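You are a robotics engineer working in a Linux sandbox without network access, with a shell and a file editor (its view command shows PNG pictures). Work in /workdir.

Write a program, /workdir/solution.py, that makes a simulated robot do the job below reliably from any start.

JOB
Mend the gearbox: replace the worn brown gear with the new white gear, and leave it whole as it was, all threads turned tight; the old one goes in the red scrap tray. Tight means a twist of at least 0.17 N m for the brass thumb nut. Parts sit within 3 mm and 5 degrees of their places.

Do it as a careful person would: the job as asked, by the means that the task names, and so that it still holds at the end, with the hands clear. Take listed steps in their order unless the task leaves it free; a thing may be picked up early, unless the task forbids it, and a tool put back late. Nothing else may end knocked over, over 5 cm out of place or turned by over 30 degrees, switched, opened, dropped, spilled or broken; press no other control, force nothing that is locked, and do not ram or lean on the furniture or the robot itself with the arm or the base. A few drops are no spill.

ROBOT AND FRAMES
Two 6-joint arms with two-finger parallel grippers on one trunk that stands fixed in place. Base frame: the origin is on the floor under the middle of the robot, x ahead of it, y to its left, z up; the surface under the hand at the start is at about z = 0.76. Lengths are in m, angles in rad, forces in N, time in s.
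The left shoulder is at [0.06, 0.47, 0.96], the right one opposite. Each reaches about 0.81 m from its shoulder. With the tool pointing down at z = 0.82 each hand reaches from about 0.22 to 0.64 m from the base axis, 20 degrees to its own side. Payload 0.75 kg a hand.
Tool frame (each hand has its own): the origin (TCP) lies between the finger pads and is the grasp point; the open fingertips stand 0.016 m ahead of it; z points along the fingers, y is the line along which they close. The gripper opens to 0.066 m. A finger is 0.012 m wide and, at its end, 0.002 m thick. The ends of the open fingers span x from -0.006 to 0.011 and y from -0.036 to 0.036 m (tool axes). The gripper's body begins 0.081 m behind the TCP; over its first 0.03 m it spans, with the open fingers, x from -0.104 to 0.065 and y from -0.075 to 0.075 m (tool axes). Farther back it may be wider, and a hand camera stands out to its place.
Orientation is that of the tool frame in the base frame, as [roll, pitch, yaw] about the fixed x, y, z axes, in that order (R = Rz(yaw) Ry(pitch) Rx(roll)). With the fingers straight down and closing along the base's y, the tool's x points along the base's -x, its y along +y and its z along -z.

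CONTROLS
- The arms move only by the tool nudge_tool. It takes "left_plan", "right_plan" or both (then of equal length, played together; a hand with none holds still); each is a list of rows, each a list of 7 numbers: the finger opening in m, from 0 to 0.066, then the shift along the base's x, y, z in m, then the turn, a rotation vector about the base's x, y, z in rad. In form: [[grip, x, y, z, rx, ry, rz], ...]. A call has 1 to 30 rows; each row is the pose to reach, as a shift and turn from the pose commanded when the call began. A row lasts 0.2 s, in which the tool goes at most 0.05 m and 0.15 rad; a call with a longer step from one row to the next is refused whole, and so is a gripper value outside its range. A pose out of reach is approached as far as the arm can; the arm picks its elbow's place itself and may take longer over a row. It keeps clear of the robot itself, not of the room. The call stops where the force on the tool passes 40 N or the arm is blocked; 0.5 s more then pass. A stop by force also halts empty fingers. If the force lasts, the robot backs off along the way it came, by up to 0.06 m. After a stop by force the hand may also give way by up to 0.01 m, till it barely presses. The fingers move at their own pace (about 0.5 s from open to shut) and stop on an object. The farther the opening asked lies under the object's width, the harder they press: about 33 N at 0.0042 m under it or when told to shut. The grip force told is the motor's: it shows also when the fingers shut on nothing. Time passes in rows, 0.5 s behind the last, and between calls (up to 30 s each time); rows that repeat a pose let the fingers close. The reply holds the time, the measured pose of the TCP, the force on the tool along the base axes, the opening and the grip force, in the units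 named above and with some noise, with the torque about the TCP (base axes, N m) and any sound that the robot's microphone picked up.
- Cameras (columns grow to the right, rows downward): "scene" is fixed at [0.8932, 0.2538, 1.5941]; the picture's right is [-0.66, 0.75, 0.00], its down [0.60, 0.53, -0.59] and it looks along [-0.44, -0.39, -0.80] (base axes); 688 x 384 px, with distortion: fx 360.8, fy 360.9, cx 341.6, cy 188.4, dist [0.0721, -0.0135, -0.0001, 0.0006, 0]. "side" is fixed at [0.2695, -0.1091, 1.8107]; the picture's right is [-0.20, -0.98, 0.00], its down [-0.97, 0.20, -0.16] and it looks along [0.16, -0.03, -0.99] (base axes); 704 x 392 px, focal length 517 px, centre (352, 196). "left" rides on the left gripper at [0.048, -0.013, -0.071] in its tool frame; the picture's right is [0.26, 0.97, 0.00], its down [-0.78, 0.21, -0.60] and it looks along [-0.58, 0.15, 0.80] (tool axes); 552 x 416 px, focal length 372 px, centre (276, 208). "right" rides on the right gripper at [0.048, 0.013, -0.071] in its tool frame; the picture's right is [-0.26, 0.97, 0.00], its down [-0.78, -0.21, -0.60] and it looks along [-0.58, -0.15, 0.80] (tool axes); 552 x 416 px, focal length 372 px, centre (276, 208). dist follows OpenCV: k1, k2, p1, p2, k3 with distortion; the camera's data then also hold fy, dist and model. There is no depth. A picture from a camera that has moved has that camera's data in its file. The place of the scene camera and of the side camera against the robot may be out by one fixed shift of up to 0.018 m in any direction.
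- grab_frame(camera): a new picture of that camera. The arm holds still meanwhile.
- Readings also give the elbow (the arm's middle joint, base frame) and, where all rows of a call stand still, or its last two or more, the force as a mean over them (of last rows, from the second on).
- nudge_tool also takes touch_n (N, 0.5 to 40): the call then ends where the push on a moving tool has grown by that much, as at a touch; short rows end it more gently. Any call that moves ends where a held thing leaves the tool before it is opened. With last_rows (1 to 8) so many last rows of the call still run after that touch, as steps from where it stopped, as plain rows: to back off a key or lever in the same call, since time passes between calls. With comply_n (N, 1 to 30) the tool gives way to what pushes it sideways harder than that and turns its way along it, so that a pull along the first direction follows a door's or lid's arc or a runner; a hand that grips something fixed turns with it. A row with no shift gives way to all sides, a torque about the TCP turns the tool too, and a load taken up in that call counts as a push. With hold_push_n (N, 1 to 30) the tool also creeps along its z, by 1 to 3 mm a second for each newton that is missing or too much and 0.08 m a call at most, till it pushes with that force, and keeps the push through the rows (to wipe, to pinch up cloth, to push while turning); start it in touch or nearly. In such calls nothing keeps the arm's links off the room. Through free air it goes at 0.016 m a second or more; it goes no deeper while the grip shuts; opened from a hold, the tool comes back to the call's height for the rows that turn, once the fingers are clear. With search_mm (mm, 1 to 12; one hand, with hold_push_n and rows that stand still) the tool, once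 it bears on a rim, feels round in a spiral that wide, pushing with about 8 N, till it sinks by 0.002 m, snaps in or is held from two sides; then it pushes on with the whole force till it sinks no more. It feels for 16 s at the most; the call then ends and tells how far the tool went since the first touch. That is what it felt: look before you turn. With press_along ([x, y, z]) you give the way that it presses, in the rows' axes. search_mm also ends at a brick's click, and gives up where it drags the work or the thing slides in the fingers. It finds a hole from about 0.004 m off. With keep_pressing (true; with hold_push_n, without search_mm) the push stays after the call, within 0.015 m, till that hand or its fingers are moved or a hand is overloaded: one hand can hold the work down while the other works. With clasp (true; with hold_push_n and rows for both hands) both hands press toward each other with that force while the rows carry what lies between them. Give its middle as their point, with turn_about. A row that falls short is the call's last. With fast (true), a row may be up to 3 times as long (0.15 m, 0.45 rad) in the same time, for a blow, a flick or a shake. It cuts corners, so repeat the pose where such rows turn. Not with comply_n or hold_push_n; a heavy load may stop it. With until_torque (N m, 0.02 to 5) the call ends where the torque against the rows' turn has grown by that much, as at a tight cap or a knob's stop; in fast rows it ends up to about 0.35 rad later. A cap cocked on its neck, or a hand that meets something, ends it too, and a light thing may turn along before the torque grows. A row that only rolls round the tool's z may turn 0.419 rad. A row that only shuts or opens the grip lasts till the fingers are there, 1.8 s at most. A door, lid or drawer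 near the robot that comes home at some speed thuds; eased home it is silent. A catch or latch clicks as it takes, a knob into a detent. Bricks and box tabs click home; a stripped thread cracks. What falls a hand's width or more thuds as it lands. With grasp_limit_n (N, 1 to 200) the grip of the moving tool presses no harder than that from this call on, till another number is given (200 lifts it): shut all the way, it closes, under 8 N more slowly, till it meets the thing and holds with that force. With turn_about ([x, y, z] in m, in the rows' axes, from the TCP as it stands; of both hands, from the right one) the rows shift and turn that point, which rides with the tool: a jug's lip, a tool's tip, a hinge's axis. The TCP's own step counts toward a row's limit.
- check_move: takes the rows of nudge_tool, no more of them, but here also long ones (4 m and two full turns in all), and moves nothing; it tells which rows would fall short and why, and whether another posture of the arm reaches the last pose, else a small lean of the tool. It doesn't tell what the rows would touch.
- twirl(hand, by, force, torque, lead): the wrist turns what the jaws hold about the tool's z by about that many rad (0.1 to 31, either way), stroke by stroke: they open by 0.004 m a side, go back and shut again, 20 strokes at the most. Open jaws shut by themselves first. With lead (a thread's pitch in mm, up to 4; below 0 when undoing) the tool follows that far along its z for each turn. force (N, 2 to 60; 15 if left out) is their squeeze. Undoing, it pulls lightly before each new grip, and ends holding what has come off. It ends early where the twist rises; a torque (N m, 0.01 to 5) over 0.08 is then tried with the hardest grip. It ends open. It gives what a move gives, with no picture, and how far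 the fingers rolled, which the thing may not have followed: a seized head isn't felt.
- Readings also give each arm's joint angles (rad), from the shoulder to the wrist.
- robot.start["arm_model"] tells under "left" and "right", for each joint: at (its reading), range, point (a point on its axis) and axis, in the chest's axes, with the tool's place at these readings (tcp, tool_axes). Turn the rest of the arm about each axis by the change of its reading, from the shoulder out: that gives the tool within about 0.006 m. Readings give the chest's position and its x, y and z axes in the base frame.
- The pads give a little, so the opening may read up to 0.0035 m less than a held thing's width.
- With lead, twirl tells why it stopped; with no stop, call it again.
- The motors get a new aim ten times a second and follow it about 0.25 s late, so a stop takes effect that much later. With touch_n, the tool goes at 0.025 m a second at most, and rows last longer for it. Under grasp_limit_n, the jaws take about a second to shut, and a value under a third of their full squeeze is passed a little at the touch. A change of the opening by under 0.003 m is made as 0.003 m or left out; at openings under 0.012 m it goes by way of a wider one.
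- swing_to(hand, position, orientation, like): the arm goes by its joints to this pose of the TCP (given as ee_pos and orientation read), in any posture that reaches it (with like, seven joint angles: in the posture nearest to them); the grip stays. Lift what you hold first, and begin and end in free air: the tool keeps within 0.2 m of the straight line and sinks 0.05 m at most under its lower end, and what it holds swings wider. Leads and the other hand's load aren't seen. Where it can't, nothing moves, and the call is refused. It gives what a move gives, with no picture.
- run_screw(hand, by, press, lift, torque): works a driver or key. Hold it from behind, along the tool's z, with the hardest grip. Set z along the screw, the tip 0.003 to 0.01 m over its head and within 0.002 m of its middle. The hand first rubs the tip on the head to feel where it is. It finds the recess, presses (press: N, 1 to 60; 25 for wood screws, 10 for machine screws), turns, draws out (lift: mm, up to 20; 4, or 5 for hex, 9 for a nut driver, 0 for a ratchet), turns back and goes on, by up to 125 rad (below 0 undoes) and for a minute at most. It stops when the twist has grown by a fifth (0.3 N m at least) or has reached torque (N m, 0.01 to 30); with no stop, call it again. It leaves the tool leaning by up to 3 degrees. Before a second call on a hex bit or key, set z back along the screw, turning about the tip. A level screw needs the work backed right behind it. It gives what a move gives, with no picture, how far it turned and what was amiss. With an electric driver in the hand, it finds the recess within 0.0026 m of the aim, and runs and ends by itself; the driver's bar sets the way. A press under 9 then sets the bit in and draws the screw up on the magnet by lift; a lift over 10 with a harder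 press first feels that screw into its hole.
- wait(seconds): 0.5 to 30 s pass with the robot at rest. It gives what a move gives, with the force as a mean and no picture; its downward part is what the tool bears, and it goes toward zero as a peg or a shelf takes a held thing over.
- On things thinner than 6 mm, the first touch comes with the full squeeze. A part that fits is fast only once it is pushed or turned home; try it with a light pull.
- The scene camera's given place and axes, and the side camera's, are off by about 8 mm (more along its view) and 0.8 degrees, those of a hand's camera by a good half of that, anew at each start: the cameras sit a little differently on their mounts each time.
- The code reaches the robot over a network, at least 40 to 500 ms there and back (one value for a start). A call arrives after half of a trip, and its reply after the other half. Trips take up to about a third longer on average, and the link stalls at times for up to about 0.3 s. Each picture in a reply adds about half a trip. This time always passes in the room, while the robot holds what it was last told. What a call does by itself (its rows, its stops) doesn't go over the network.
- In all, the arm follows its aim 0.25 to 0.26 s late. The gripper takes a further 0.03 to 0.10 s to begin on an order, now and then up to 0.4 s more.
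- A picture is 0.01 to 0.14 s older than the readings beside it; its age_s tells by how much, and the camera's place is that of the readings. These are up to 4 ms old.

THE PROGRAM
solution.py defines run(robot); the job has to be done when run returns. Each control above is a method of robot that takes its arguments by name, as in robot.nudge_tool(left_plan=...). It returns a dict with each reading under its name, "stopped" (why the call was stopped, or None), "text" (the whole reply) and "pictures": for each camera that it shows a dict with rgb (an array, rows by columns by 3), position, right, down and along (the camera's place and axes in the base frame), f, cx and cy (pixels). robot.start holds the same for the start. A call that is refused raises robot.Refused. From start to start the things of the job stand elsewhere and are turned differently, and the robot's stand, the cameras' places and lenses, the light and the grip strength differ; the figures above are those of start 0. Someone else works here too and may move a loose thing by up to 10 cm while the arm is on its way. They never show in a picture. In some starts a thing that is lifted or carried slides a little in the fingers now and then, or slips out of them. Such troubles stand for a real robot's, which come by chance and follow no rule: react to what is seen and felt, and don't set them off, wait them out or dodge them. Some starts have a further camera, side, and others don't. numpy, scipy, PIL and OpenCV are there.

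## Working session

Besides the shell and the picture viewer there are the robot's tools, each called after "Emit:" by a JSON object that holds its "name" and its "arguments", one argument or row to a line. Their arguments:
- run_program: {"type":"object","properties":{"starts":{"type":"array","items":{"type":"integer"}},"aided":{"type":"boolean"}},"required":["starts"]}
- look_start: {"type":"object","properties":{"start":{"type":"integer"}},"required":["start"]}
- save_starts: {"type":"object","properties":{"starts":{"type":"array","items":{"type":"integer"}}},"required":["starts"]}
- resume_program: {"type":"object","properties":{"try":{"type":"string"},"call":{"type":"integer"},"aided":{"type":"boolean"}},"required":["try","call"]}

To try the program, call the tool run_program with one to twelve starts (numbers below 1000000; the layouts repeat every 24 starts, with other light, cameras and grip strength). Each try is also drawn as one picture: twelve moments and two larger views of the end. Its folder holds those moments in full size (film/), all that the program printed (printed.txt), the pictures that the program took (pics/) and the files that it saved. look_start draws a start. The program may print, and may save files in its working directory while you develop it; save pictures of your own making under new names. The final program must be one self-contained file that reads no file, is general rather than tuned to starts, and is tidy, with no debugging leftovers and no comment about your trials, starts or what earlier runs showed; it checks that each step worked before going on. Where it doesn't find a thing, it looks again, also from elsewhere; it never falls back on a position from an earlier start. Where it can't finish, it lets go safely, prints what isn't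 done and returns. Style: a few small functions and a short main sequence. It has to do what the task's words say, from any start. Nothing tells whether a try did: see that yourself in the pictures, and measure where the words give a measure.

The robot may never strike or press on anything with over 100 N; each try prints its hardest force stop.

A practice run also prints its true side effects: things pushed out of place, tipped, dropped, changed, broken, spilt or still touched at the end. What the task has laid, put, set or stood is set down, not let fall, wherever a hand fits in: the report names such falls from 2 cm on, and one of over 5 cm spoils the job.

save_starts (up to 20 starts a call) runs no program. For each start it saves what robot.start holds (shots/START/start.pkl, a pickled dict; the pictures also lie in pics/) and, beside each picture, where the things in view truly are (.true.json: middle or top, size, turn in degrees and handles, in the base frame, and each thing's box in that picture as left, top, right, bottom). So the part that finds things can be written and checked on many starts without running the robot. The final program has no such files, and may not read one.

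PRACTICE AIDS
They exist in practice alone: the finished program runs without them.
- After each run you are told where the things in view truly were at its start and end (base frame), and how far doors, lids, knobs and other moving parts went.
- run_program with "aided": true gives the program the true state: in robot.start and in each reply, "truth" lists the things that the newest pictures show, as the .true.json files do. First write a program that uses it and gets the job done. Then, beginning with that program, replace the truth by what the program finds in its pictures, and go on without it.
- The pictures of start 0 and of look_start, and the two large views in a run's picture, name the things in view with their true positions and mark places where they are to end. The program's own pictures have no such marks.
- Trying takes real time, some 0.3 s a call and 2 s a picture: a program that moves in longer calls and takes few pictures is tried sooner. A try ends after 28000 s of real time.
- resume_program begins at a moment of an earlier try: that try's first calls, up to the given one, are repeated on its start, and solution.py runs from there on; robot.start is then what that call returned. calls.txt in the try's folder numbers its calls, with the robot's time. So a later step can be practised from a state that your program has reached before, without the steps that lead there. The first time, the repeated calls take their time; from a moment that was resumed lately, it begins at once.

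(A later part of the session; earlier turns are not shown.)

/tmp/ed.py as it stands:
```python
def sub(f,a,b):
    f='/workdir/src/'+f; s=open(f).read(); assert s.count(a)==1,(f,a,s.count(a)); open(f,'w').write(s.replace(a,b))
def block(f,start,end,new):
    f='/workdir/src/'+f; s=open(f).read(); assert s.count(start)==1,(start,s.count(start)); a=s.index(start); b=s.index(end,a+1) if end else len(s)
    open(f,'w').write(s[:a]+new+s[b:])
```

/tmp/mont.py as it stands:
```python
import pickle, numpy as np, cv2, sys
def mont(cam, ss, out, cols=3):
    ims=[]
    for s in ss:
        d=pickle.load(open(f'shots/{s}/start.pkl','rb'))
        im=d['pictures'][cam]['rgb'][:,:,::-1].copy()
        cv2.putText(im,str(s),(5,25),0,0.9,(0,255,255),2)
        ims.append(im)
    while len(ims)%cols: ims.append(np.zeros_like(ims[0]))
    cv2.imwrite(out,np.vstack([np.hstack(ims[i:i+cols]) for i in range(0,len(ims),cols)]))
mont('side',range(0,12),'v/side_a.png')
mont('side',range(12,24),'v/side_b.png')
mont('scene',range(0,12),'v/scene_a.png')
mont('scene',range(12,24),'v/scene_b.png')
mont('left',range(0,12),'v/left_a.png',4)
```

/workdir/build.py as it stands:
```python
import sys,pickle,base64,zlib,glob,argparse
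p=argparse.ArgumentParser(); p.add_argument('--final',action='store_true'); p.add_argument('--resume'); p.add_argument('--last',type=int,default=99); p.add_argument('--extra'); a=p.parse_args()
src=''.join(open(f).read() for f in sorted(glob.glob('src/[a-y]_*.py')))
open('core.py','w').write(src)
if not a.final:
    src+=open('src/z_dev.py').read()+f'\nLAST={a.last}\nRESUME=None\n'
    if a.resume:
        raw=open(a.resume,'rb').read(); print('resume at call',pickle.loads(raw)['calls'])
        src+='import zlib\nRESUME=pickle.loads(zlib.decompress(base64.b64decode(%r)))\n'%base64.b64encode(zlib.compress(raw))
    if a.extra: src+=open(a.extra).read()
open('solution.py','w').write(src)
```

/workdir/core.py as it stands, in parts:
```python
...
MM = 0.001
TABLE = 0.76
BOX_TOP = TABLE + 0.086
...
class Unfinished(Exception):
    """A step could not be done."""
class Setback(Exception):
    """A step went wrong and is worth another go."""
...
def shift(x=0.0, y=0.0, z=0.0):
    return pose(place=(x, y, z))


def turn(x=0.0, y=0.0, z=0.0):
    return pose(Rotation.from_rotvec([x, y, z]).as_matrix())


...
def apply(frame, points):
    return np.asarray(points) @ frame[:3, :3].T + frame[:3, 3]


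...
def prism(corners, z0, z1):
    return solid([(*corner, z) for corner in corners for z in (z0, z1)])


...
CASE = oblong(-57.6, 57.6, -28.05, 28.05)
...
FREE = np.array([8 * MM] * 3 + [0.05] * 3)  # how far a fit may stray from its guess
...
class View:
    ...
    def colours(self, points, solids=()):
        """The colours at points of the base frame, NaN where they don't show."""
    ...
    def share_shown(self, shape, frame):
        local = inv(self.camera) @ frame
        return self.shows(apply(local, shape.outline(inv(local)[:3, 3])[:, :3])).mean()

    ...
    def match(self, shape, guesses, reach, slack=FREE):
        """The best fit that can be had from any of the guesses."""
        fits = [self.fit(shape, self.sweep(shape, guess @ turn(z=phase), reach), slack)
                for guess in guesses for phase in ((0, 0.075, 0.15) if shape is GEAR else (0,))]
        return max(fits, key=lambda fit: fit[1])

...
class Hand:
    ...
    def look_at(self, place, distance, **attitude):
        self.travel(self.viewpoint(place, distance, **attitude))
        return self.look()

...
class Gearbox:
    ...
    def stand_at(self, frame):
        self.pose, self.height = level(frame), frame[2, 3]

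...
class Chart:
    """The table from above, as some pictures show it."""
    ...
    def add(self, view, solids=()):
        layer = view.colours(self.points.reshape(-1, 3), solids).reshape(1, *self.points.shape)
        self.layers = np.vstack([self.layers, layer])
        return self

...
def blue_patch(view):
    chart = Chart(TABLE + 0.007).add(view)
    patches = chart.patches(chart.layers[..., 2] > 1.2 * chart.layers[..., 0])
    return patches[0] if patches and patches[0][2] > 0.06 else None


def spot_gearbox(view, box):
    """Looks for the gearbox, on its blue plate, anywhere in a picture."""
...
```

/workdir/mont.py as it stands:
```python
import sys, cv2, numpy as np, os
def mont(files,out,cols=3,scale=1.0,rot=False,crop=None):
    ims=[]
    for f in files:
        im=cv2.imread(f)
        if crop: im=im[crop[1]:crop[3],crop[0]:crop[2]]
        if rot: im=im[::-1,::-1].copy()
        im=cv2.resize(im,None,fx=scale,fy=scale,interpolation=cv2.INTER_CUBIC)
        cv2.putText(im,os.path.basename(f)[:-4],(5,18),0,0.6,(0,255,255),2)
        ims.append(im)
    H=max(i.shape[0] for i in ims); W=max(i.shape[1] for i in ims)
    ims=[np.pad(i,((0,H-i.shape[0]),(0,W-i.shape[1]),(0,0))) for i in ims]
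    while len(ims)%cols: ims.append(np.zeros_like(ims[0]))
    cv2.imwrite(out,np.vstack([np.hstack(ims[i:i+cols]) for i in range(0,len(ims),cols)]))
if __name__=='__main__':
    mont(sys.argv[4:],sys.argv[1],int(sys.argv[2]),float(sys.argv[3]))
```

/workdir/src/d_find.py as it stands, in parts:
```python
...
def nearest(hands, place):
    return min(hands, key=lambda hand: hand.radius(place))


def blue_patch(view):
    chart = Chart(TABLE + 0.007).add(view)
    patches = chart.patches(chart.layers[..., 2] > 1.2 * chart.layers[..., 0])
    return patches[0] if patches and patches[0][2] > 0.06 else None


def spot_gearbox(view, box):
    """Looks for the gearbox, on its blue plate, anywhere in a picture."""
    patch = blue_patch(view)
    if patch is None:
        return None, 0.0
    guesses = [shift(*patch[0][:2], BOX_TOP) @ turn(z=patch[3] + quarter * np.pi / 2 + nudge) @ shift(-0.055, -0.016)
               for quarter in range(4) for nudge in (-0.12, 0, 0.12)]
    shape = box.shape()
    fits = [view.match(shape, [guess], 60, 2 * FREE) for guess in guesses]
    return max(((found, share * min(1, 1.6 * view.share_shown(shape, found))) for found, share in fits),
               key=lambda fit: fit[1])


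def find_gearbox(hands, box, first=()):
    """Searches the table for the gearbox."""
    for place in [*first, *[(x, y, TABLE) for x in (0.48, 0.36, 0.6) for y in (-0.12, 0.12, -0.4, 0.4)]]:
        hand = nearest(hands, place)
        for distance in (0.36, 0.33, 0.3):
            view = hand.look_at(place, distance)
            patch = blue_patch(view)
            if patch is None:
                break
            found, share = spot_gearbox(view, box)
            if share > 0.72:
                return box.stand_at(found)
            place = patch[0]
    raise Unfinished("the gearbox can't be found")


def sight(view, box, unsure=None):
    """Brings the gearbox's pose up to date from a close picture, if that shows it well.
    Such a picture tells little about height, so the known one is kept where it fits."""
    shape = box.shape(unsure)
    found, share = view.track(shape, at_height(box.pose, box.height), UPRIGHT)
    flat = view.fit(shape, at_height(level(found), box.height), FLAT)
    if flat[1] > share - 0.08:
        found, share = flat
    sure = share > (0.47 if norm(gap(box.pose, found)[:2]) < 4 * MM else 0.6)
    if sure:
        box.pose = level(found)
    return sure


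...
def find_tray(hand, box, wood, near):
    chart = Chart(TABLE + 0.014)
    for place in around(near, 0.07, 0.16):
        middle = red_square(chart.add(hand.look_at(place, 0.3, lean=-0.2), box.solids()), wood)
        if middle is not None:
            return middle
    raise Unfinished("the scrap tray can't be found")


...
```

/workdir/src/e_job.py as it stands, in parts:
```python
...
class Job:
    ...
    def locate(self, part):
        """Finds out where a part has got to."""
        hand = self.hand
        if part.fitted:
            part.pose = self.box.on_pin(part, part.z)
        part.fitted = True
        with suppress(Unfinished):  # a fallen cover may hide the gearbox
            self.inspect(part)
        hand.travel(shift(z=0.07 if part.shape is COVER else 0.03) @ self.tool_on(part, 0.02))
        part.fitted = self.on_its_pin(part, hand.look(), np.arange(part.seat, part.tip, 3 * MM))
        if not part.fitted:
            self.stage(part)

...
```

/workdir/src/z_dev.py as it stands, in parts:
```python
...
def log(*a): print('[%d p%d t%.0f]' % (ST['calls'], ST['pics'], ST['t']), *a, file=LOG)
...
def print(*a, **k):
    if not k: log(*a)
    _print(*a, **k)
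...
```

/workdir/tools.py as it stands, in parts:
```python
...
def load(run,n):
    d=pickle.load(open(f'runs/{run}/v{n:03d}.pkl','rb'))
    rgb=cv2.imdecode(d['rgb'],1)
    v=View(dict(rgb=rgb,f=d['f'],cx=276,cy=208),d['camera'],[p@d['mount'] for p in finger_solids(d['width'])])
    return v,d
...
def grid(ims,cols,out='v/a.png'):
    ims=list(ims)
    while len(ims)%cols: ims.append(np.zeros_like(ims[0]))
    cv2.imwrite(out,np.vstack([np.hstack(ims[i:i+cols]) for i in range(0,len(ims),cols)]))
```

View /workdir/v/a.png

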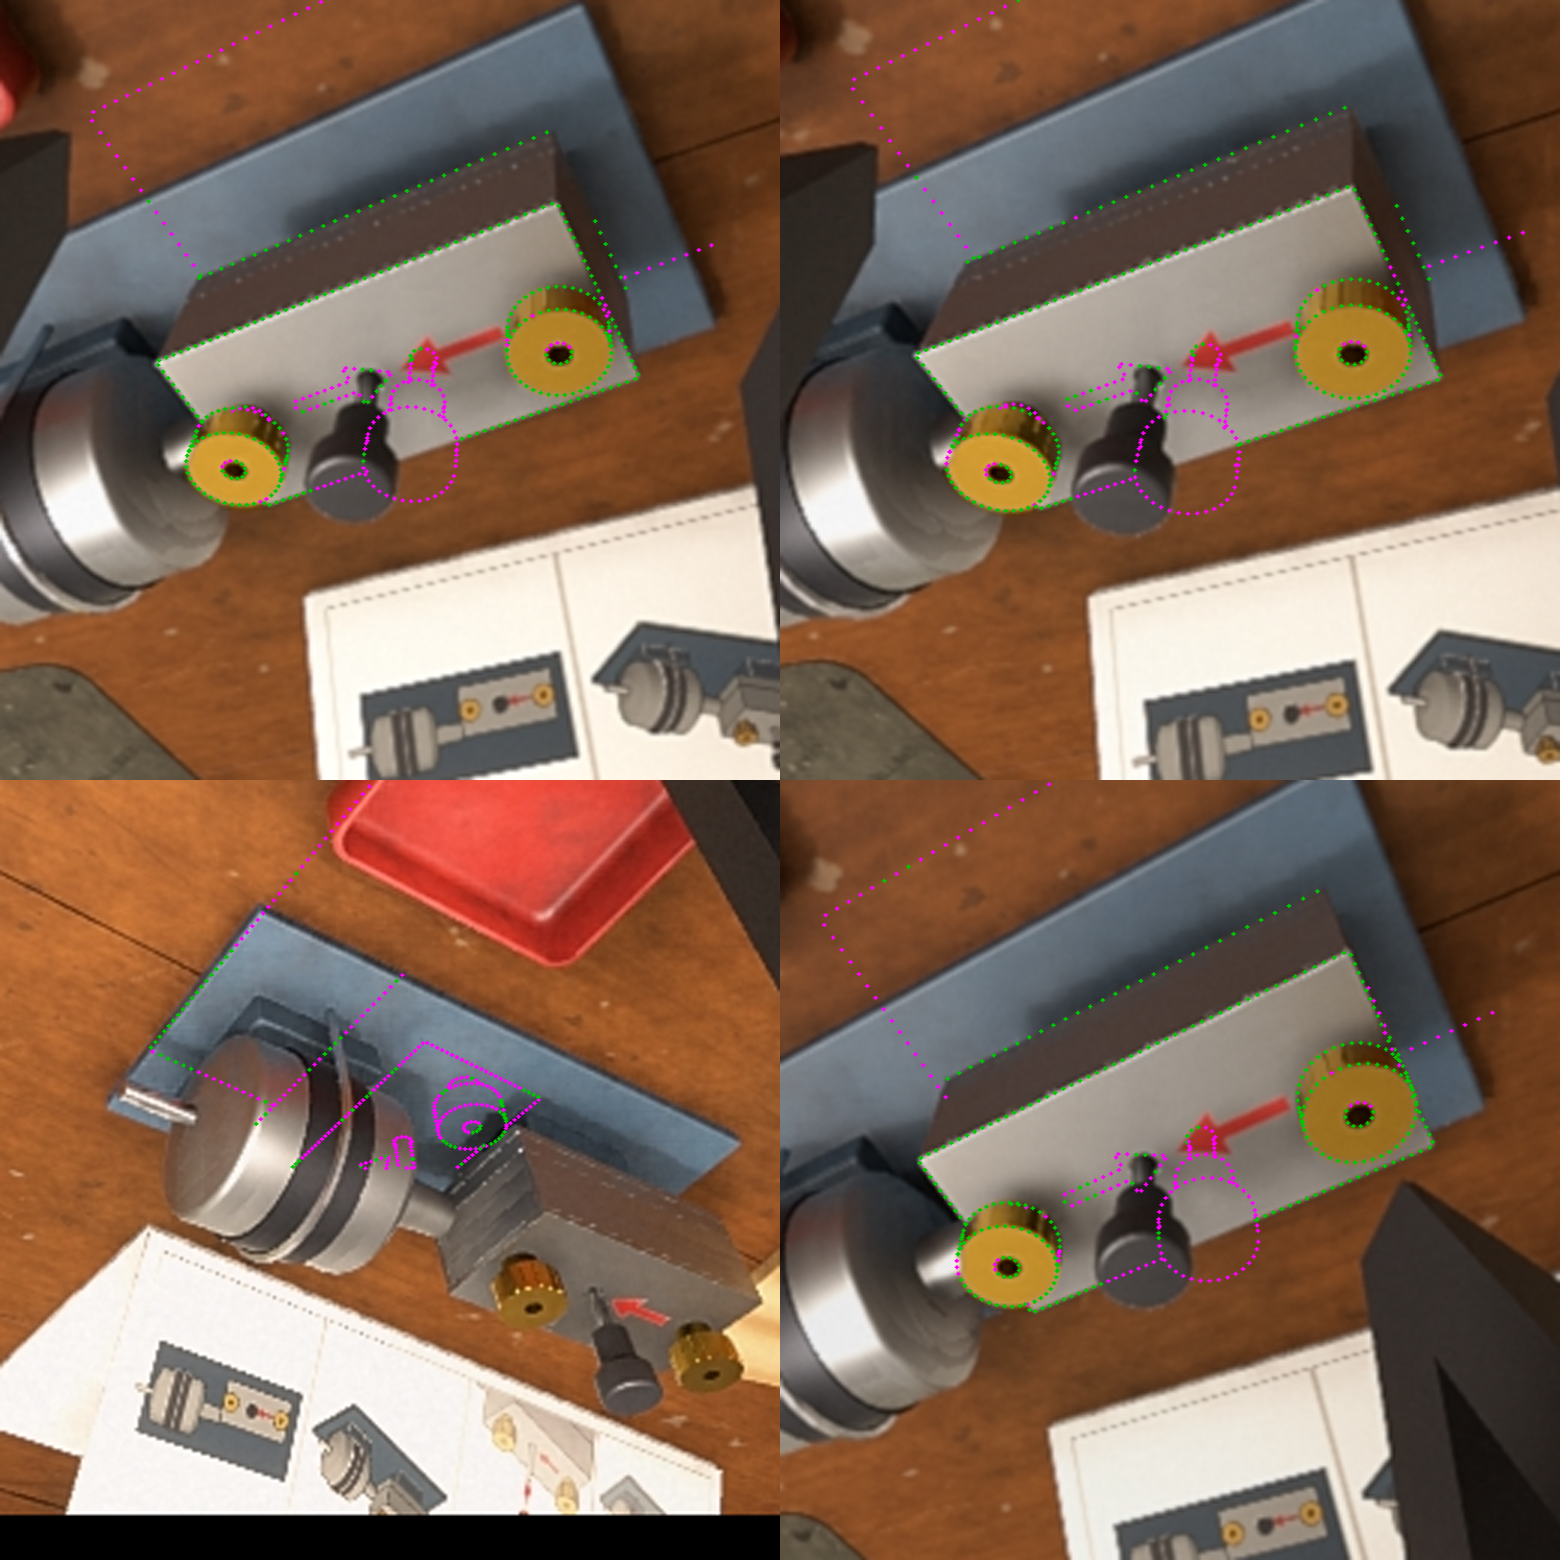

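```bash
cd /workdir; cat > /tmp/g2.py <<'E'
import sys,glob,re,time; sys.path.insert(0,'/workdir')
from tools import *
cv2.setNumThreads(1)
def new(view, box):
    patch = blue_patch(view)
    if patch is None:
        return None, 0.0
    shape = box.shape()
    def fit(guess):
        found, share = view.match(shape, [guess], 60, 2 * FREE)
        return found, share * min(1, 1.6 * view.share_shown(shape, found))
    fits = [fit(shift(*patch[0][:2], BOX_TOP) @ turn(z=patch[3] + quarter * np.pi / 2 + nudge) @ shift(x, -0.016))
               for quarter in range(4) for nudge in (-0.12, 0, 0.12) for x in (-0.055,0,-0.11)]
    best=max(fits,key=lambda f:f[1])
    return max([best,fit(best[0]@turn(z=np.pi))],key=lambda f:f[1])
box=Gearbox()
runs=sorted(glob.glob('runs/03[1]_*')+glob.glob('runs/02[68]_*'))[int(sys.argv[1])::2]
for r in runs:
    r=r[5:]; out=[]
    for n in range(3,7):
        try: v,d=load(r,n)
        except: continue
        if d['box'] is not None: break
        t=time.time(); a=spot_gearbox(v,box)[1]; t1=time.time(); b=new(v,box)[1]
        out.append('%d: %.2f>%.2f'%(n,a,b))
    print(r,out,'%.1f'%(time.time()-t1),flush=True)
E
(python /tmp/g2.py 0 > /tmp/a0 & python /tmp/g2.py 1 > /tmp/a1; wait); cat /tmp/a0 /tmp/a1
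```

```text
026_start100 ['3: 0.27>0.28', '4: 0.25>0.26', '5: 0.40>0.40', '6: 0.25>0.31'] 1.8
026_start102 ['3: 0.94>0.94'] 1.8
026_start104 ['3: 0.91>0.91'] 2.0
026_start106 ['3: 0.94>0.94'] 2.2
026_start114 ['3: 0.87>0.87'] 2.0
026_start121 ['3: 0.00>0.00', '4: 0.00>0.00', '5: 0.00>0.00', '6: 0.00>0.00'] 0.0
028_start24 ['3: 0.94>0.94'] 1.8
028_start28 ['3: 0.26>0.32', '4: 0.26>0.33', '5: 0.37>0.78', '6: 0.96>0.96'] 1.9
028_start36 ['3: 0.42>0.42', '4: 0.94>0.94'] 1.9
028_start38 ['3: 0.94>0.94'] 2.1
028_start40 ['3: 0.89>0.89'] 1.7
028_start42 ['3: 0.91>0.91'] 2.1
031_start44 ['3: 0.91>0.91'] 2.2
031_start46 ['3: 0.28>0.28', '4: 0.67>0.67', '5: 0.34>0.87', '6: 0.91>0.91'] 1.9
031_start48 ['3: 0.97>0.97'] 2.0
031_start50 ['3: 0.94>0.94'] 2.1
031_start52 ['3: 0.00>0.00', '4: 0.34>0.93', '5: 0.59>0.91', '6: 0.59>0.89'] 1.9
031_start54 ['3: 0.92>0.92'] 2.1
026_start101 ['3: 0.92>0.92'] 2.1
026_start103 ['3: 0.27>0.29', '4: 0.87>0.87'] 2.2
026_start105 ['3: 0.91>0.91'] 2.0
026_start107 ['3: 0.90>0.90'] 2.1
026_start120 ['3: 0.89>0.89'] 2.0
026_start122 ['3: 0.94>0.94'] 1.9
028_start27 ['3: 0.91>0.91'] 2.1
028_start34 ['3: 0.93>0.93'] 1.8
028_start37 ['3: 0.93>0.93'] 2.0
028_start39 ['3: 0.91>0.91'] 1.9
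028_start41 ['3: 0.90>0.90'] 2.0
028_start43 ['3: 0.26>0.31', '4: 0.39>0.39', '5: 0.86>0.86'] 2.1
031_start45 ['3: 0.93>0.93'] 2.0
031_start47 ['3: 0.38>0.91', '4: 0.31>0.96', '5: 0.32>0.92', '6: 0.00>0.00'] 0.0
031_start49 ['3: 0.25>0.29', '4: 0.57>0.57', '5: 0.72>0.72'] 1.9
031_start51 ['3: 0.64>0.94', '4: 0.29>0.94', '5: 0.32>0.94', '6: 0.00>0.00'] 0.0
031_start53 ['3: 0.92>0.92'] 2.1
031_start55 ['3: 0.00>0.00', '4: 0.39>0.96', '5: 0.38>0.91', '6: 0.40>0.93'] 2.0
```

```bash
cd /workdir; python - <<'E'
from tools import *
ims=[]
for r,n in [('026_start100',k) for k in (3,4,5,6)]+[('028_start28',3),('028_start28',4),('028_start43',4),('031_start49',4),('026_start121',3)]:
    ims.append(load(r,n)[0].rgb[:,:,::-1].copy())
grid(ims,3)
E
grep -c "match box" runs/026_start100/log.txt; grep -n "STEP 1 " runs/02[678]_*/log.txt runs/031*/log.txt | awk '{print $1,$2}' | sed 's/runs.//; s/.log.txt:[0-9]*://' | tr '\n' ' '
```

```text
60
026_start100[43 p21 026_start101[34 p17 026_start102[34 p17 026_start104[34 p17 026_start105[44 p22 026_start106[34 p17 026_start107[34 p17 026_start114[34 p17 026_start120[34 p17 026_start121[49 p22 026_start122[34 p17 027_start24[34 p17 027_start25[47 p23 027_start26[34 p17 027_start27[34 p17 027_start28[41 p20 027_start29[34 p17 027_start30[34 p17 027_start31[39 p19 027_start32[34 p17 027_start33[38 p19 027_start34[34 p17 027_start35[34 p17 028_start24[34 p17 028_start27[34 p17 028_start28[41 p20 028_start34[34 p17 028_start36[38 p19 028_start37[34 p17 028_start38[34 p17 028_start39[34 p17 028_start40[34 p17 028_start41[34 p17 028_start42[34 p17 028_start43[39 p19 031_start44[34 p17 031_start45[34 p17 031_start46[41 p20 031_start47[46 p22 031_start48[34 p17 031_start49[39 p19 031_start50[34 p17 031_start51[50 p23 031_start53[34 p17 031_start54[34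 p17 031_start55[57 p26 
```

View /workdir/v/a.png

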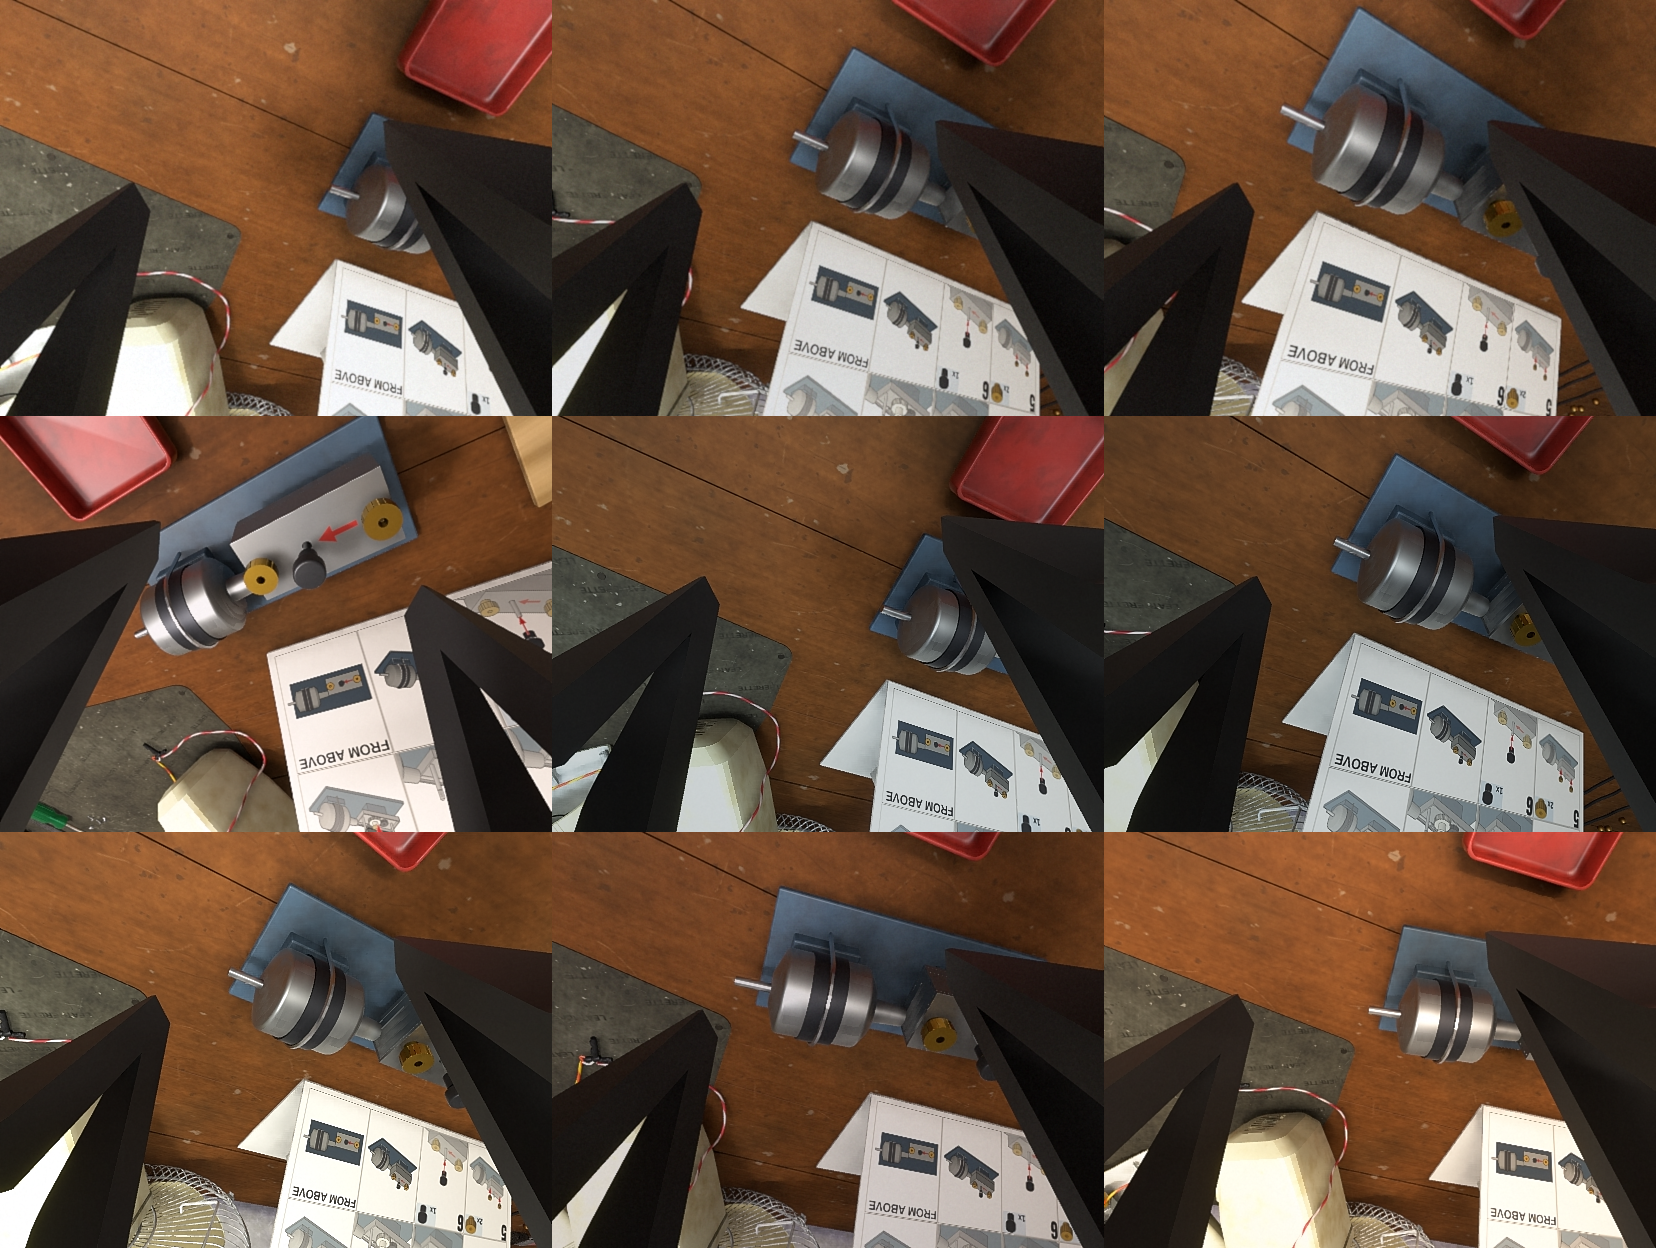

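```bash
cd /workdir; cat > /tmp/g3.py <<'E'
import sys,glob,re,time; sys.path.insert(0,'/workdir')
from tools import *
import warnings; warnings.simplefilter('ignore')
rows=[]
for r in sorted(glob.glob('runs/0[23]*_*')):
    r=r[5:]
    try: B=pickle.load(open(f'runs/{r}/state01.pkl','rb'))['box']
    except: continue
    box=Gearbox(); box.stand_at(B)
    for n in range(3,9):
        try: v,d=load(r,n)
        except: break
        if d['box'] is not None: break
        pts=apply(B,np.array([(x,y,-79) for x in range(-65,180,6) for y in range(-35,70,6)])*MM)
        c=v.colours(pts,[p@inv(B) for p in box.shape().solids+[prism(CASE,-79,-42)]]); c=c[~np.isnan(c[:,0])]
        if len(c)<40: continue
        ch=Chart().add(v); L=ch.layers[0]; ok=~np.isnan(L[...,0]); br=np.log(L[...,2]/L[...,0])[ok]
        gr=np.log(L[...,1]/L[...,0])[ok]
        rows.append((r,n,*np.percentile(np.log(c[:,2]/c[:,0]),[25,50]),np.percentile(br,25),np.percentile(gr,25)))
        break
rows.sort(key=lambda x:x[3])
for x in rows[:14]+rows[-8:]: print(x[:2],np.round(x[2:],2))
print(len(rows))
E
python /tmp/g3.py
```

```text
('031_start51', 3) [-1.17 -1.08 -1.23 -0.53]
('023_start3', 3) [-1.09 -1.01 -1.16 -0.51]
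('025_start22', 6) [-0.98 -0.92 -1.06 -0.44]
('028_start27', 3) [-0.95 -0.9  -1.03 -0.46]
('027_start27', 3) [-0.95 -0.87 -1.03 -0.46]
('031_start55', 4) [-0.36 -0.32 -1.19 -0.51]
('024_start7', 6) [-0.2  -0.02 -1.05 -0.45]
('023_start7', 6) [-0.2  -0.02 -1.05 -0.44]
('024_start4', 5) [-0.02  0.15 -1.22 -0.53]
('026_start121', 4) [-0.1   0.16 -1.21 -0.51]
('022_start1', 4) [ 0.12  0.18 -1.21 -0.52]
('020_start1', 4) [ 0.13  0.19 -1.22 -0.53]
('023_start4', 5) [ 0.17  0.19 -1.22 -0.53]
('028_start37', 3) [ 0.16  0.19 -1.22 -0.5 ]
('020_start18', 3) [-0.08  0.34 -1.02 -0.44]
('022_start18', 3) [-0.08  0.34 -1.02 -0.44]
('022_start0', 3) [ 0.07  0.36 -1.06 -0.46]
('026_start101', 3) [ 0.33  0.38 -1.   -0.41]
('027_start35', 3) [ 0.35  0.39 -1.01 -0.44]
('025_start11', 3) [ 0.35  0.39 -0.97 -0.4 ]
('023_start6', 3) [ 0.28  0.4  -0.93 -0.4 ]
('024_start6', 3) [ 0.32  0.4  -0.93 -0.4 ]
75
```

```bash
cd /workdir; cp -r src old/src_031; python - <<'E'
import sys; sys.path.insert(0,'/tmp')
from ed import *
block('src/d_find.py','def blue_patch(view):','def sight(view','''def blue_patch(view):
    """The largest patch that is much bluer than the table, if it is large enough for the gearbox's plate."""
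    chart = Chart(TABLE + 0.007).add(view)
    blueness = np.log(chart.layers[..., 2] / chart.layers[..., 0])
    wood = np.median(np.r_[blueness[blueness < -0.6], -1])
    patches = chart.patches(blueness > max(0.04, wood + 1.2))
    return patches[0] if patches and patches[0][2] > 0.06 else None


def spot_gearbox(view, box, patch):
    """Looks for the gearbox on a blue patch, and tries the best fit the other way round too."""
    def fit(guess):
        found, share = view.match(shape, [guess], 60, 2 * FREE)
        return share * min(1, 1.6 * view.share_shown(shape, found)), found

    shape = box.shape()
    fits = [fit(shift(*patch[0][:2], BOX_TOP) @ turn(z=patch[3] + quarter * np.pi / 2 + nudge) @ shift(x, -0.016))
            for quarter in range(4) for nudge in (-0.12, 0, 0.12) for x in (0, -0.055, -0.11)]
    best = max(fits, key=lambda fit: fit[0])
    return max(best, fit(best[1] @ turn(z=np.pi)), key=lambda fit: fit[0])


def find_gearbox(hands, box, first=()):
    """Searches the table for the gearbox."""
    for place in [*first, *[(x, y, TABLE) for x in (0.48, 0.36, 0.6) for y in (-0.12, 0.12, -0.4, 0.4)]]:
        hand = nearest(hands, place)
        for distance, roll in ((0.36, 0), (0.33, 0), (0.3, 0.7), (0.3, -0.7)):
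            view = hand.look_at(place, distance, roll=roll)
            patch = blue_patch(view)
            if patch is None:
                break
            share, found = spot_gearbox(view, box, patch)
            if share > 0.72:
                return box.stand_at(found)
            place = found[:3, 3] if share > 0.5 else patch[0]
    raise Setback("the gearbox can't be found")


''')
sub('src/d_find.py','raise Unfinished("the scrap tray','raise Setback("the scrap tray')
sub('src/e_job.py','with suppress(Unfinished):','with suppress(Setback):')
E
cat /tmp/ed.py; python build.py --final; cat > /tmp/g2.py <<'E'
import sys,glob,re,time; sys.path.insert(0,'/workdir')
from tools import *
import warnings; warnings.simplefilter('ignore')
cv2.setNumThreads(1)
box=Gearbox()
runs=sorted(glob.glob('runs/03[1]_*')+glob.glob('runs/02[3-8]_*'))[int(sys.argv[1])::2]
for r in runs:
    r=r[5:]; out=[]
    for n in range(3,8):
        try: v,d=load(r,n)
        except: continue
        if d['box'] is not None: break
        p=blue_patch(v); b=0 if p is None else spot_gearbox(v,box,p)[0]
        out.append('%.2f'%b)
    if out: print(r[:3]+r[9:],*out,end='; ',flush=True)
E
(python /tmp/g2.py 0 > /tmp/a0 & python /tmp/g2.py 1 > /tmp/a1; wait); cat /tmp/a0 /tmp/a1
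```

```text
def sub(f,a,b):
    f='/workdir/src/'+f; s=open(f).read(); assert s.count(a)==1,(f,a,s.count(a)); open(f,'w').write(s.replace(a,b))
def block(f,start,end,new):
    f='/workdir/src/'+f; s=open(f).read(); assert s.count(start)==1,(start,s.count(start)); a=s.index(start); b=s.index(end,a+1) if end else len(s)
    open(f,'w').write(s[:a]+new+s[b:])Traceback (most recent call last):
  File "<stdin>", line 3, in <module>
  File "/tmp/ed.py", line 4, in block
    f='/workdir/src/'+f; s=open(f).read(); assert s.count(start)==1,(start,s.count(start)); a=s.index(start); b=s.index(end,a+1) if end else len(s)
                           ~~~~^^^
FileNotFoundError: [Errno 2] No such file or directory: '/workdir/src/src/d_find.py'
Traceback (most recent call last):
  File "/tmp/g2.py", line 13, in <module>
    p=blue_patch(v); b=0 if p is None else spot_gearbox(v,box,p)[0]
                                           ~~~~~~~~~~~~^^^^^^^^^
TypeError: spot_gearbox() takes 2 positional arguments but 3 were given
Traceback (most recent call last):
  File "/tmp/g2.py", line 13, in <module>
    p=blue_patch(v); b=0 if p is None else spot_gearbox(v,box,p)[0]
                                           ~~~~~~~~~~~~^^^^^^^^^
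TypeError: spot_gearbox() takes 2 positional arguments but 3 were given
```

```bash
cd /workdir; grep -n "STEP\|Setback\|DROP\|FOUND\|PLAN" runs/031_start55/log.txt | cut -c1-150; cat drop2.py
```

```text
1:[0 p0 t0] STEP 0 prepare real 0 cpu 1
2:[0 p0 t0] DROPS {9, 5, 6}
113:[57 p26 t100] STEP 1 stage new gear real 174 cpu 20
116:[61 p28 t111]    FOUND new gear [382.59 446.36 766.72] tilt 0 G [-274.86 -124.89  -76.66]
118:[61 p28 t111] STEP 2 take_off knob real 207 cpu 28
139:[80 p35 t148] STEP 3 take_off thumb nut real 256 cpu 30
214:[158 p50 t280] STEP 4 take_off thumb nut real 423 cpu 33
289:[236 p64 t414] STEP 5 take_off cover real 597 cpu 36
298:[246 p68 t429] DROP cover step 5 lift 17
307:[252 p69 t446] Setback: something is in the cover's way
315:[259 p70 t463] Setback: something is in the cover's way
323:[266 p71 t480] Setback: something is in the cover's way
331:[275 p72 t499] Setback: something is in the cover's way
339:[282 p73 t520] Setback: something is in the cover's way
347:[291 p74 t540] Setback: something is in the cover's way
366:[298 p75 t559] Setback: something is in the cover's way
import random, zlib
CHOICE=[1,2,3,4,6,7,8,9,10,11,12,13]; COUNT=2; ALWAYS={5}
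_attempt = Job.attempt
def attempt(s, step, *parts):
    ST['step'] = ST.get('step', (RESUME['step'] if RESUME else 0) - 1) + 1
    if 'rng' not in ST:
        ST['rng'] = random.Random(zlib.crc32(next(iter(s.hand.robot.start['pictures'].values()))['rgb'].tobytes()) + 1)
        ST['drops'] = set(ST['rng'].sample(CHOICE, COUNT)) | ALWAYS; log('DROPS', ST['drops'])
    ST['armed'] = ST['step'] in ST['drops']; ST['h'] = None
    return _attempt(s, step, *parts)
Job.attempt = attempt
_send = Hand.send
def send(s, rows, openings=None, **k):
    if not (s.part and ST.get('armed')): return _send(s, rows, openings, **k)
    if ST['h'] is None: ST['z0'] = s.read[2, 3]; ST['h'] = ST['rng'].uniform(.03, .062) if s.part.shape is COVER else ST['rng'].uniform(.015, .075)
    n = next((i for i, r in enumerate(rows[:27]) if s.read[2, 3] + r[2] > ST['z0'] + ST['h']), None)
    if n is None: return _send(s, rows, openings, **k)
    ST['armed'] = False; part = s.part; s.part = None; rows = list(rows[:n + 1])
    _send(s, rows + rows[-1:], [0] * n + [0, min(.066, s.width + .008)]); s.part = part
    print('DROP', part.name, 'step', ST['step'], 'lift %.0f' % ((s.read[2, 3] - ST['z0']) * 1000))
    s.grip(0)
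Hand.send = send
```

```bash
cd /workdir; python - <<'E'
import sys; sys.path.insert(0,'/tmp')
from ed import *
block('d_find.py','def blue_patch(view):','def sight(view','''def blue_patch(view):
    """The largest patch that is much bluer than the table, if it is large enough for the gearbox's plate."""
    chart = Chart(TABLE + 0.007).add(view)
    blueness = np.log(chart.layers[..., 2] / chart.layers[..., 0])
    wood = np.median(np.r_[blueness[blueness < -0.6], -1])
    patches = chart.patches(blueness > max(0.04, wood + 1.2))
    return patches[0] if patches and patches[0][2] > 0.06 else None


def spot_gearbox(view, box, patch):
    """Looks for the gearbox on a blue patch, and tries the best fit the other way round too."""
    def fit(guess):
        found, share = view.match(shape, [guess], 60, 2 * FREE)
        return share * min(1, 1.6 * view.share_shown(shape, found)), found

    shape = box.shape()
    fits = [fit(shift(*patch[0][:2], BOX_TOP) @ turn(z=patch[3] + quarter * np.pi / 2 + nudge) @ shift(x, -0.016))
            for quarter in range(4) for nudge in (-0.12, 0, 0.12) for x in (0, -0.055, -0.11)]
    best = max(fits, key=lambda fit: fit[0])
    return max(best, fit(best[1] @ turn(z=np.pi)), key=lambda fit: fit[0])


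def find_gearbox(hands, box, first=()):
    """Searches the table for the gearbox."""
    for place in [*first, *[(x, y, TABLE) for x in (0.48, 0.36, 0.6) for y in (-0.12, 0.12, -0.4, 0.4)]]:
        hand = nearest(hands, place)
        for distance, roll in ((0.36, 0), (0.33, 0), (0.3, 0.7), (0.3, -0.7)):
            view = hand.look_at(place, distance, roll=roll)
            patch = blue_patch(view)
            if patch is None:
                break
            share, found = spot_gearbox(view, box, patch)
            if share > 0.72:
                return box.stand_at(found)
            place = found[:3, 3] if share > 0.5 else patch[0]
    raise Setback("the gearbox can't be found")


''')
sub('d_find.py','raise Unfinished("the scrap tray','raise Setback("the scrap tray')
sub('e_job.py','with suppress(Unfinished):','with suppress(Setback):')
E
python build.py --final; (python /tmp/g2.py 0 > /tmp/a0 & python /tmp/g2.py 1 > /tmp/a1; wait); cat /tmp/a0 /tmp/a1
```

```text
02310 0.89; 0234 0.32 0.47 0.82; 0236 0.86; 0238 0.94; 0244 0.33 0.45 0.85; 0247 0.28 0.30 0.25 0.94; 02512 0.37 0.93; 02514 0.91; 02516 0.91; 02519 0.28 0.78 0.59 0.96; 02521 0.93; 02523 0.93; 026101 0.92; 026103 0.29 0.87; 026105 0.92; 026107 0.90; 026120 0.89; 026122 0.94; 02725 0.50 0.89; 02727 0.91; 02729 0.89; 02731 0.30 0.56 0.39; 02733 0.94; 02735 0.91; 02827 0.91; 02834 0.93; 02837 0.93; 02839 0.91; 02841 0.91; 02843 0.31 0.39 0.87; 03145 0.93; 03147 0.92 0.95 0.92 0.00 0.23; 03149 0.31 0.57 0.72; 03151 0.93 0.94 0.94 0.22 0.00; 03153 0.92; 03155 0.36 0.96 0.91 0.93 0.00; 0233 0.92; 0235 0.91; 0237 0.28 0.29 0.27 0.96; 0239 0.93; 0246 0.86; 02511 0.93; 02513 0.92; 02515 0.94 0.94 0.94 0.00 0.36; 02517 0.85; 02520 0.91; 02522 0.33 0.66 0.59 0.90; 026100 0.29 0.26 0.40 0.94 0.93; 026102 0.94;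 026104 0.91; 026106 0.94; 026114 0.87; 026121 0.35 0.91 0.00 0.00 0.48; 02724 0.95; 02726 0.92; 02728 0.30 0.30 0.77 0.95; 02730 0.95; 02732 0.91; 02734 0.94; 02824 0.94; 02828 0.32 0.40 0.78 0.96; 02836 0.40 0.95; 02838 0.94; 02840 0.89; 02842 0.91; 03144 0.91; 03146 0.30 0.67 0.87 0.90; 03148 0.97; 03150 0.94; 03152 0.30 0.93 0.91 0.90 0.00; 03154 0.92; 
```

```bash
cd /workdir; sed -n 289,325p runs/031_start55/log.txt | cut -c1-170; python mont.py v/a.png 3 0.6 runs/031_start55/o06[89].jpg runs/031_start55/o07[0-3].jpg
```

```text
[236 p64 t414] STEP 5 take_off cover real 597 cpu 36
[238 p65 t417]       track box 0.91 at [498.7 168.7 843.6] tilt 0.2 yaw -91.1
[240 p66 t420]       track box 0.92 at [499.8 168.1 843.6] yaw -91.3 
[241 p66 t423]     settle miss [0.5 0.5 1.2] l G [ 7.5  0.5 23.2] z[0.1 0.1] F[-1.7  1.2  2.6] w65.9
[242 p67 t423]       track box 0.84 at [499.5 167.8 843.8] yaw -91.4 
[243 p67 t425]     line miss [-0.2  1.3 -1.5] l G [ 6.7 -0.3 -1.5] z[-0.2 -0. ] F[-1.6  1.4  2.1] w65.9
[244 p67 t427]     grip l G [ 6.7 -0.5 -1.8] z[-0.2 -0. ] F[ 8.4 -3.9  6.1] w55.4 ff 33.3
[245 p68 t427]       fit COVER 0.70 at [498.9 160.  814.2] tilt 0.3 yaw -91.0
[245 p68 t427]     hold [-1.22  0.1  27.82] tilt [-0.02  0.16]
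[246 p68 t429] DROP cover step 5 lift 17
[247 p68 t430]     grip l G [10.3  1.6 15.2] z[0.3 0.5] F[ 1.5 -0.8 -0.6] w55.8 ff 32.6
[247 p68 t430]     line miss [  1.6  -3.6 -50.6] l G [10.3  1.6 15.2] z[0.3 0.5] F[ 1.5 -0.8 -0.6] w55.8
[248 p68 t434]     line miss [ 8.9 -4.9 12.3] l G [11.4  8.8 78.1] z[1.2 1.9] F[ 6.  -5.1 -2.4] w55.8
[248 p68 t434]   spot cover [422. 697. 760.]
[250 p69 t439]       fit COVER 0.54 at [426.7 697.  820.9] tilt 40.0 yaw 31.0
[250 p69 t439]     hold [-0.97  0.36 14.44] tilt [-37.83   0.03]
[251 p69 t444]     line miss [10.7  6.1 18.3] l W [427.7 693.5 794.7] z[17.  28.1] F[-1.5 -0.7 22. ] w55.8
[252 p69 t446]     send {'hold_push_n': 1, 'press_along': [0, 0, -1]} l W [424.2 690.6 795.2] z[15.9 27.3] F[7.5 3.  1.1] w55.8 M[ 0.18 -0.26  0.05] q6 -1.90
[252 p69 t446] Setback: something is in the cover's way
[254 p69 t449]     line miss [-3.3 -0.9 -5. ] l W [420.8 689.6 810.1] z[15.1 27. ] F[ 4.2  1.4 -7. ] w55.8
[255 p69 t455]     line miss [ 4.   2.1 -2.7] l W [424.8 691.6 932.3] z[14.6 26.8] F[ 0.  -0.5 -7.6] w55.8
[255 p69 t455]   spot cover [308. 682. 760.]
[257 p70 t458]       fit COVER 0.07 at [312.9 681.9 809.2] tilt 7.2 yaw 89.4
[257 p70 t458]     hold [-0.97  0.36 14.44] tilt [-37.83   0.03]
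[258 p70 t462]     line miss [ 5.4  3.7 14.8] l W [313.9 674.8 791.2] z[ 0.9 32.4] F[ -9.9 -10.3  36.4] w55.8
[259 p70 t463]     send {'hold_push_n': 1, 'press_along': [0, 0, -1]} l W [311.3 672.5 792.4] z[-0.  31.1] F[4.3 0.1 0.1] w55.8 M[ 0.17  0.04 -0.01] q6 -2.32
[259 p70 t463] Setback: something is in the cover's way
[261 p70 t466]     line miss [-0.  -0.3 -1.4] l W [311.1 672.3 811. ] z[-0.4 30.8] F[-1.1 -1.4 -7.8] w55.8
[262 p70 t472]     line miss [ 0.4  2.  -3. ] l W [311.6 674.3 932. ] z[-0.9 30.8] F[-0.9  0.2 -7.2] w55.8
[262 p70 t472]   spot cover [353. 781. 760.]
[264 p71 t475]       fit COVER 0.51 at [358.6 779.8 800.3] tilt 9.5 yaw 74.0
[264 p71 t475]     hold [-1.36 -0.31 15.64] tilt [-38.04   0.3 ]
[265 p71 t478]     line miss [ 4.9  4.6 13.2] l W [354.7 774.1 789.8] z[ 8.3 30.9] F[-9.9 -6.8 23. ] w55.8
[266 p71 t480]     send {'hold_push_n': 1, 'press_along': [0, 0, -1]} l W [353.1 772.2 790.4] z[ 7.5 30.1] F[2.  2.2 1.3] w55.8 M[ 0.16 -0.27  0.02] q6 -1.89
[266 p71 t480] Setback: something is in the cover's way
[268 p71 t483]     line miss [-2.  -1.6 -4.7] l W [351.1 770.5 805.7] z[ 7.1 29.7] F[ 1.8  1.2 -7.7] w55.8
[269 p71 t489]     line miss [ 2.   2.1 -3.7] l W [353.  772.6 931.3] z[ 6.6 29.4] F[-0.9 -0.2 -6.9] w55.8
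```

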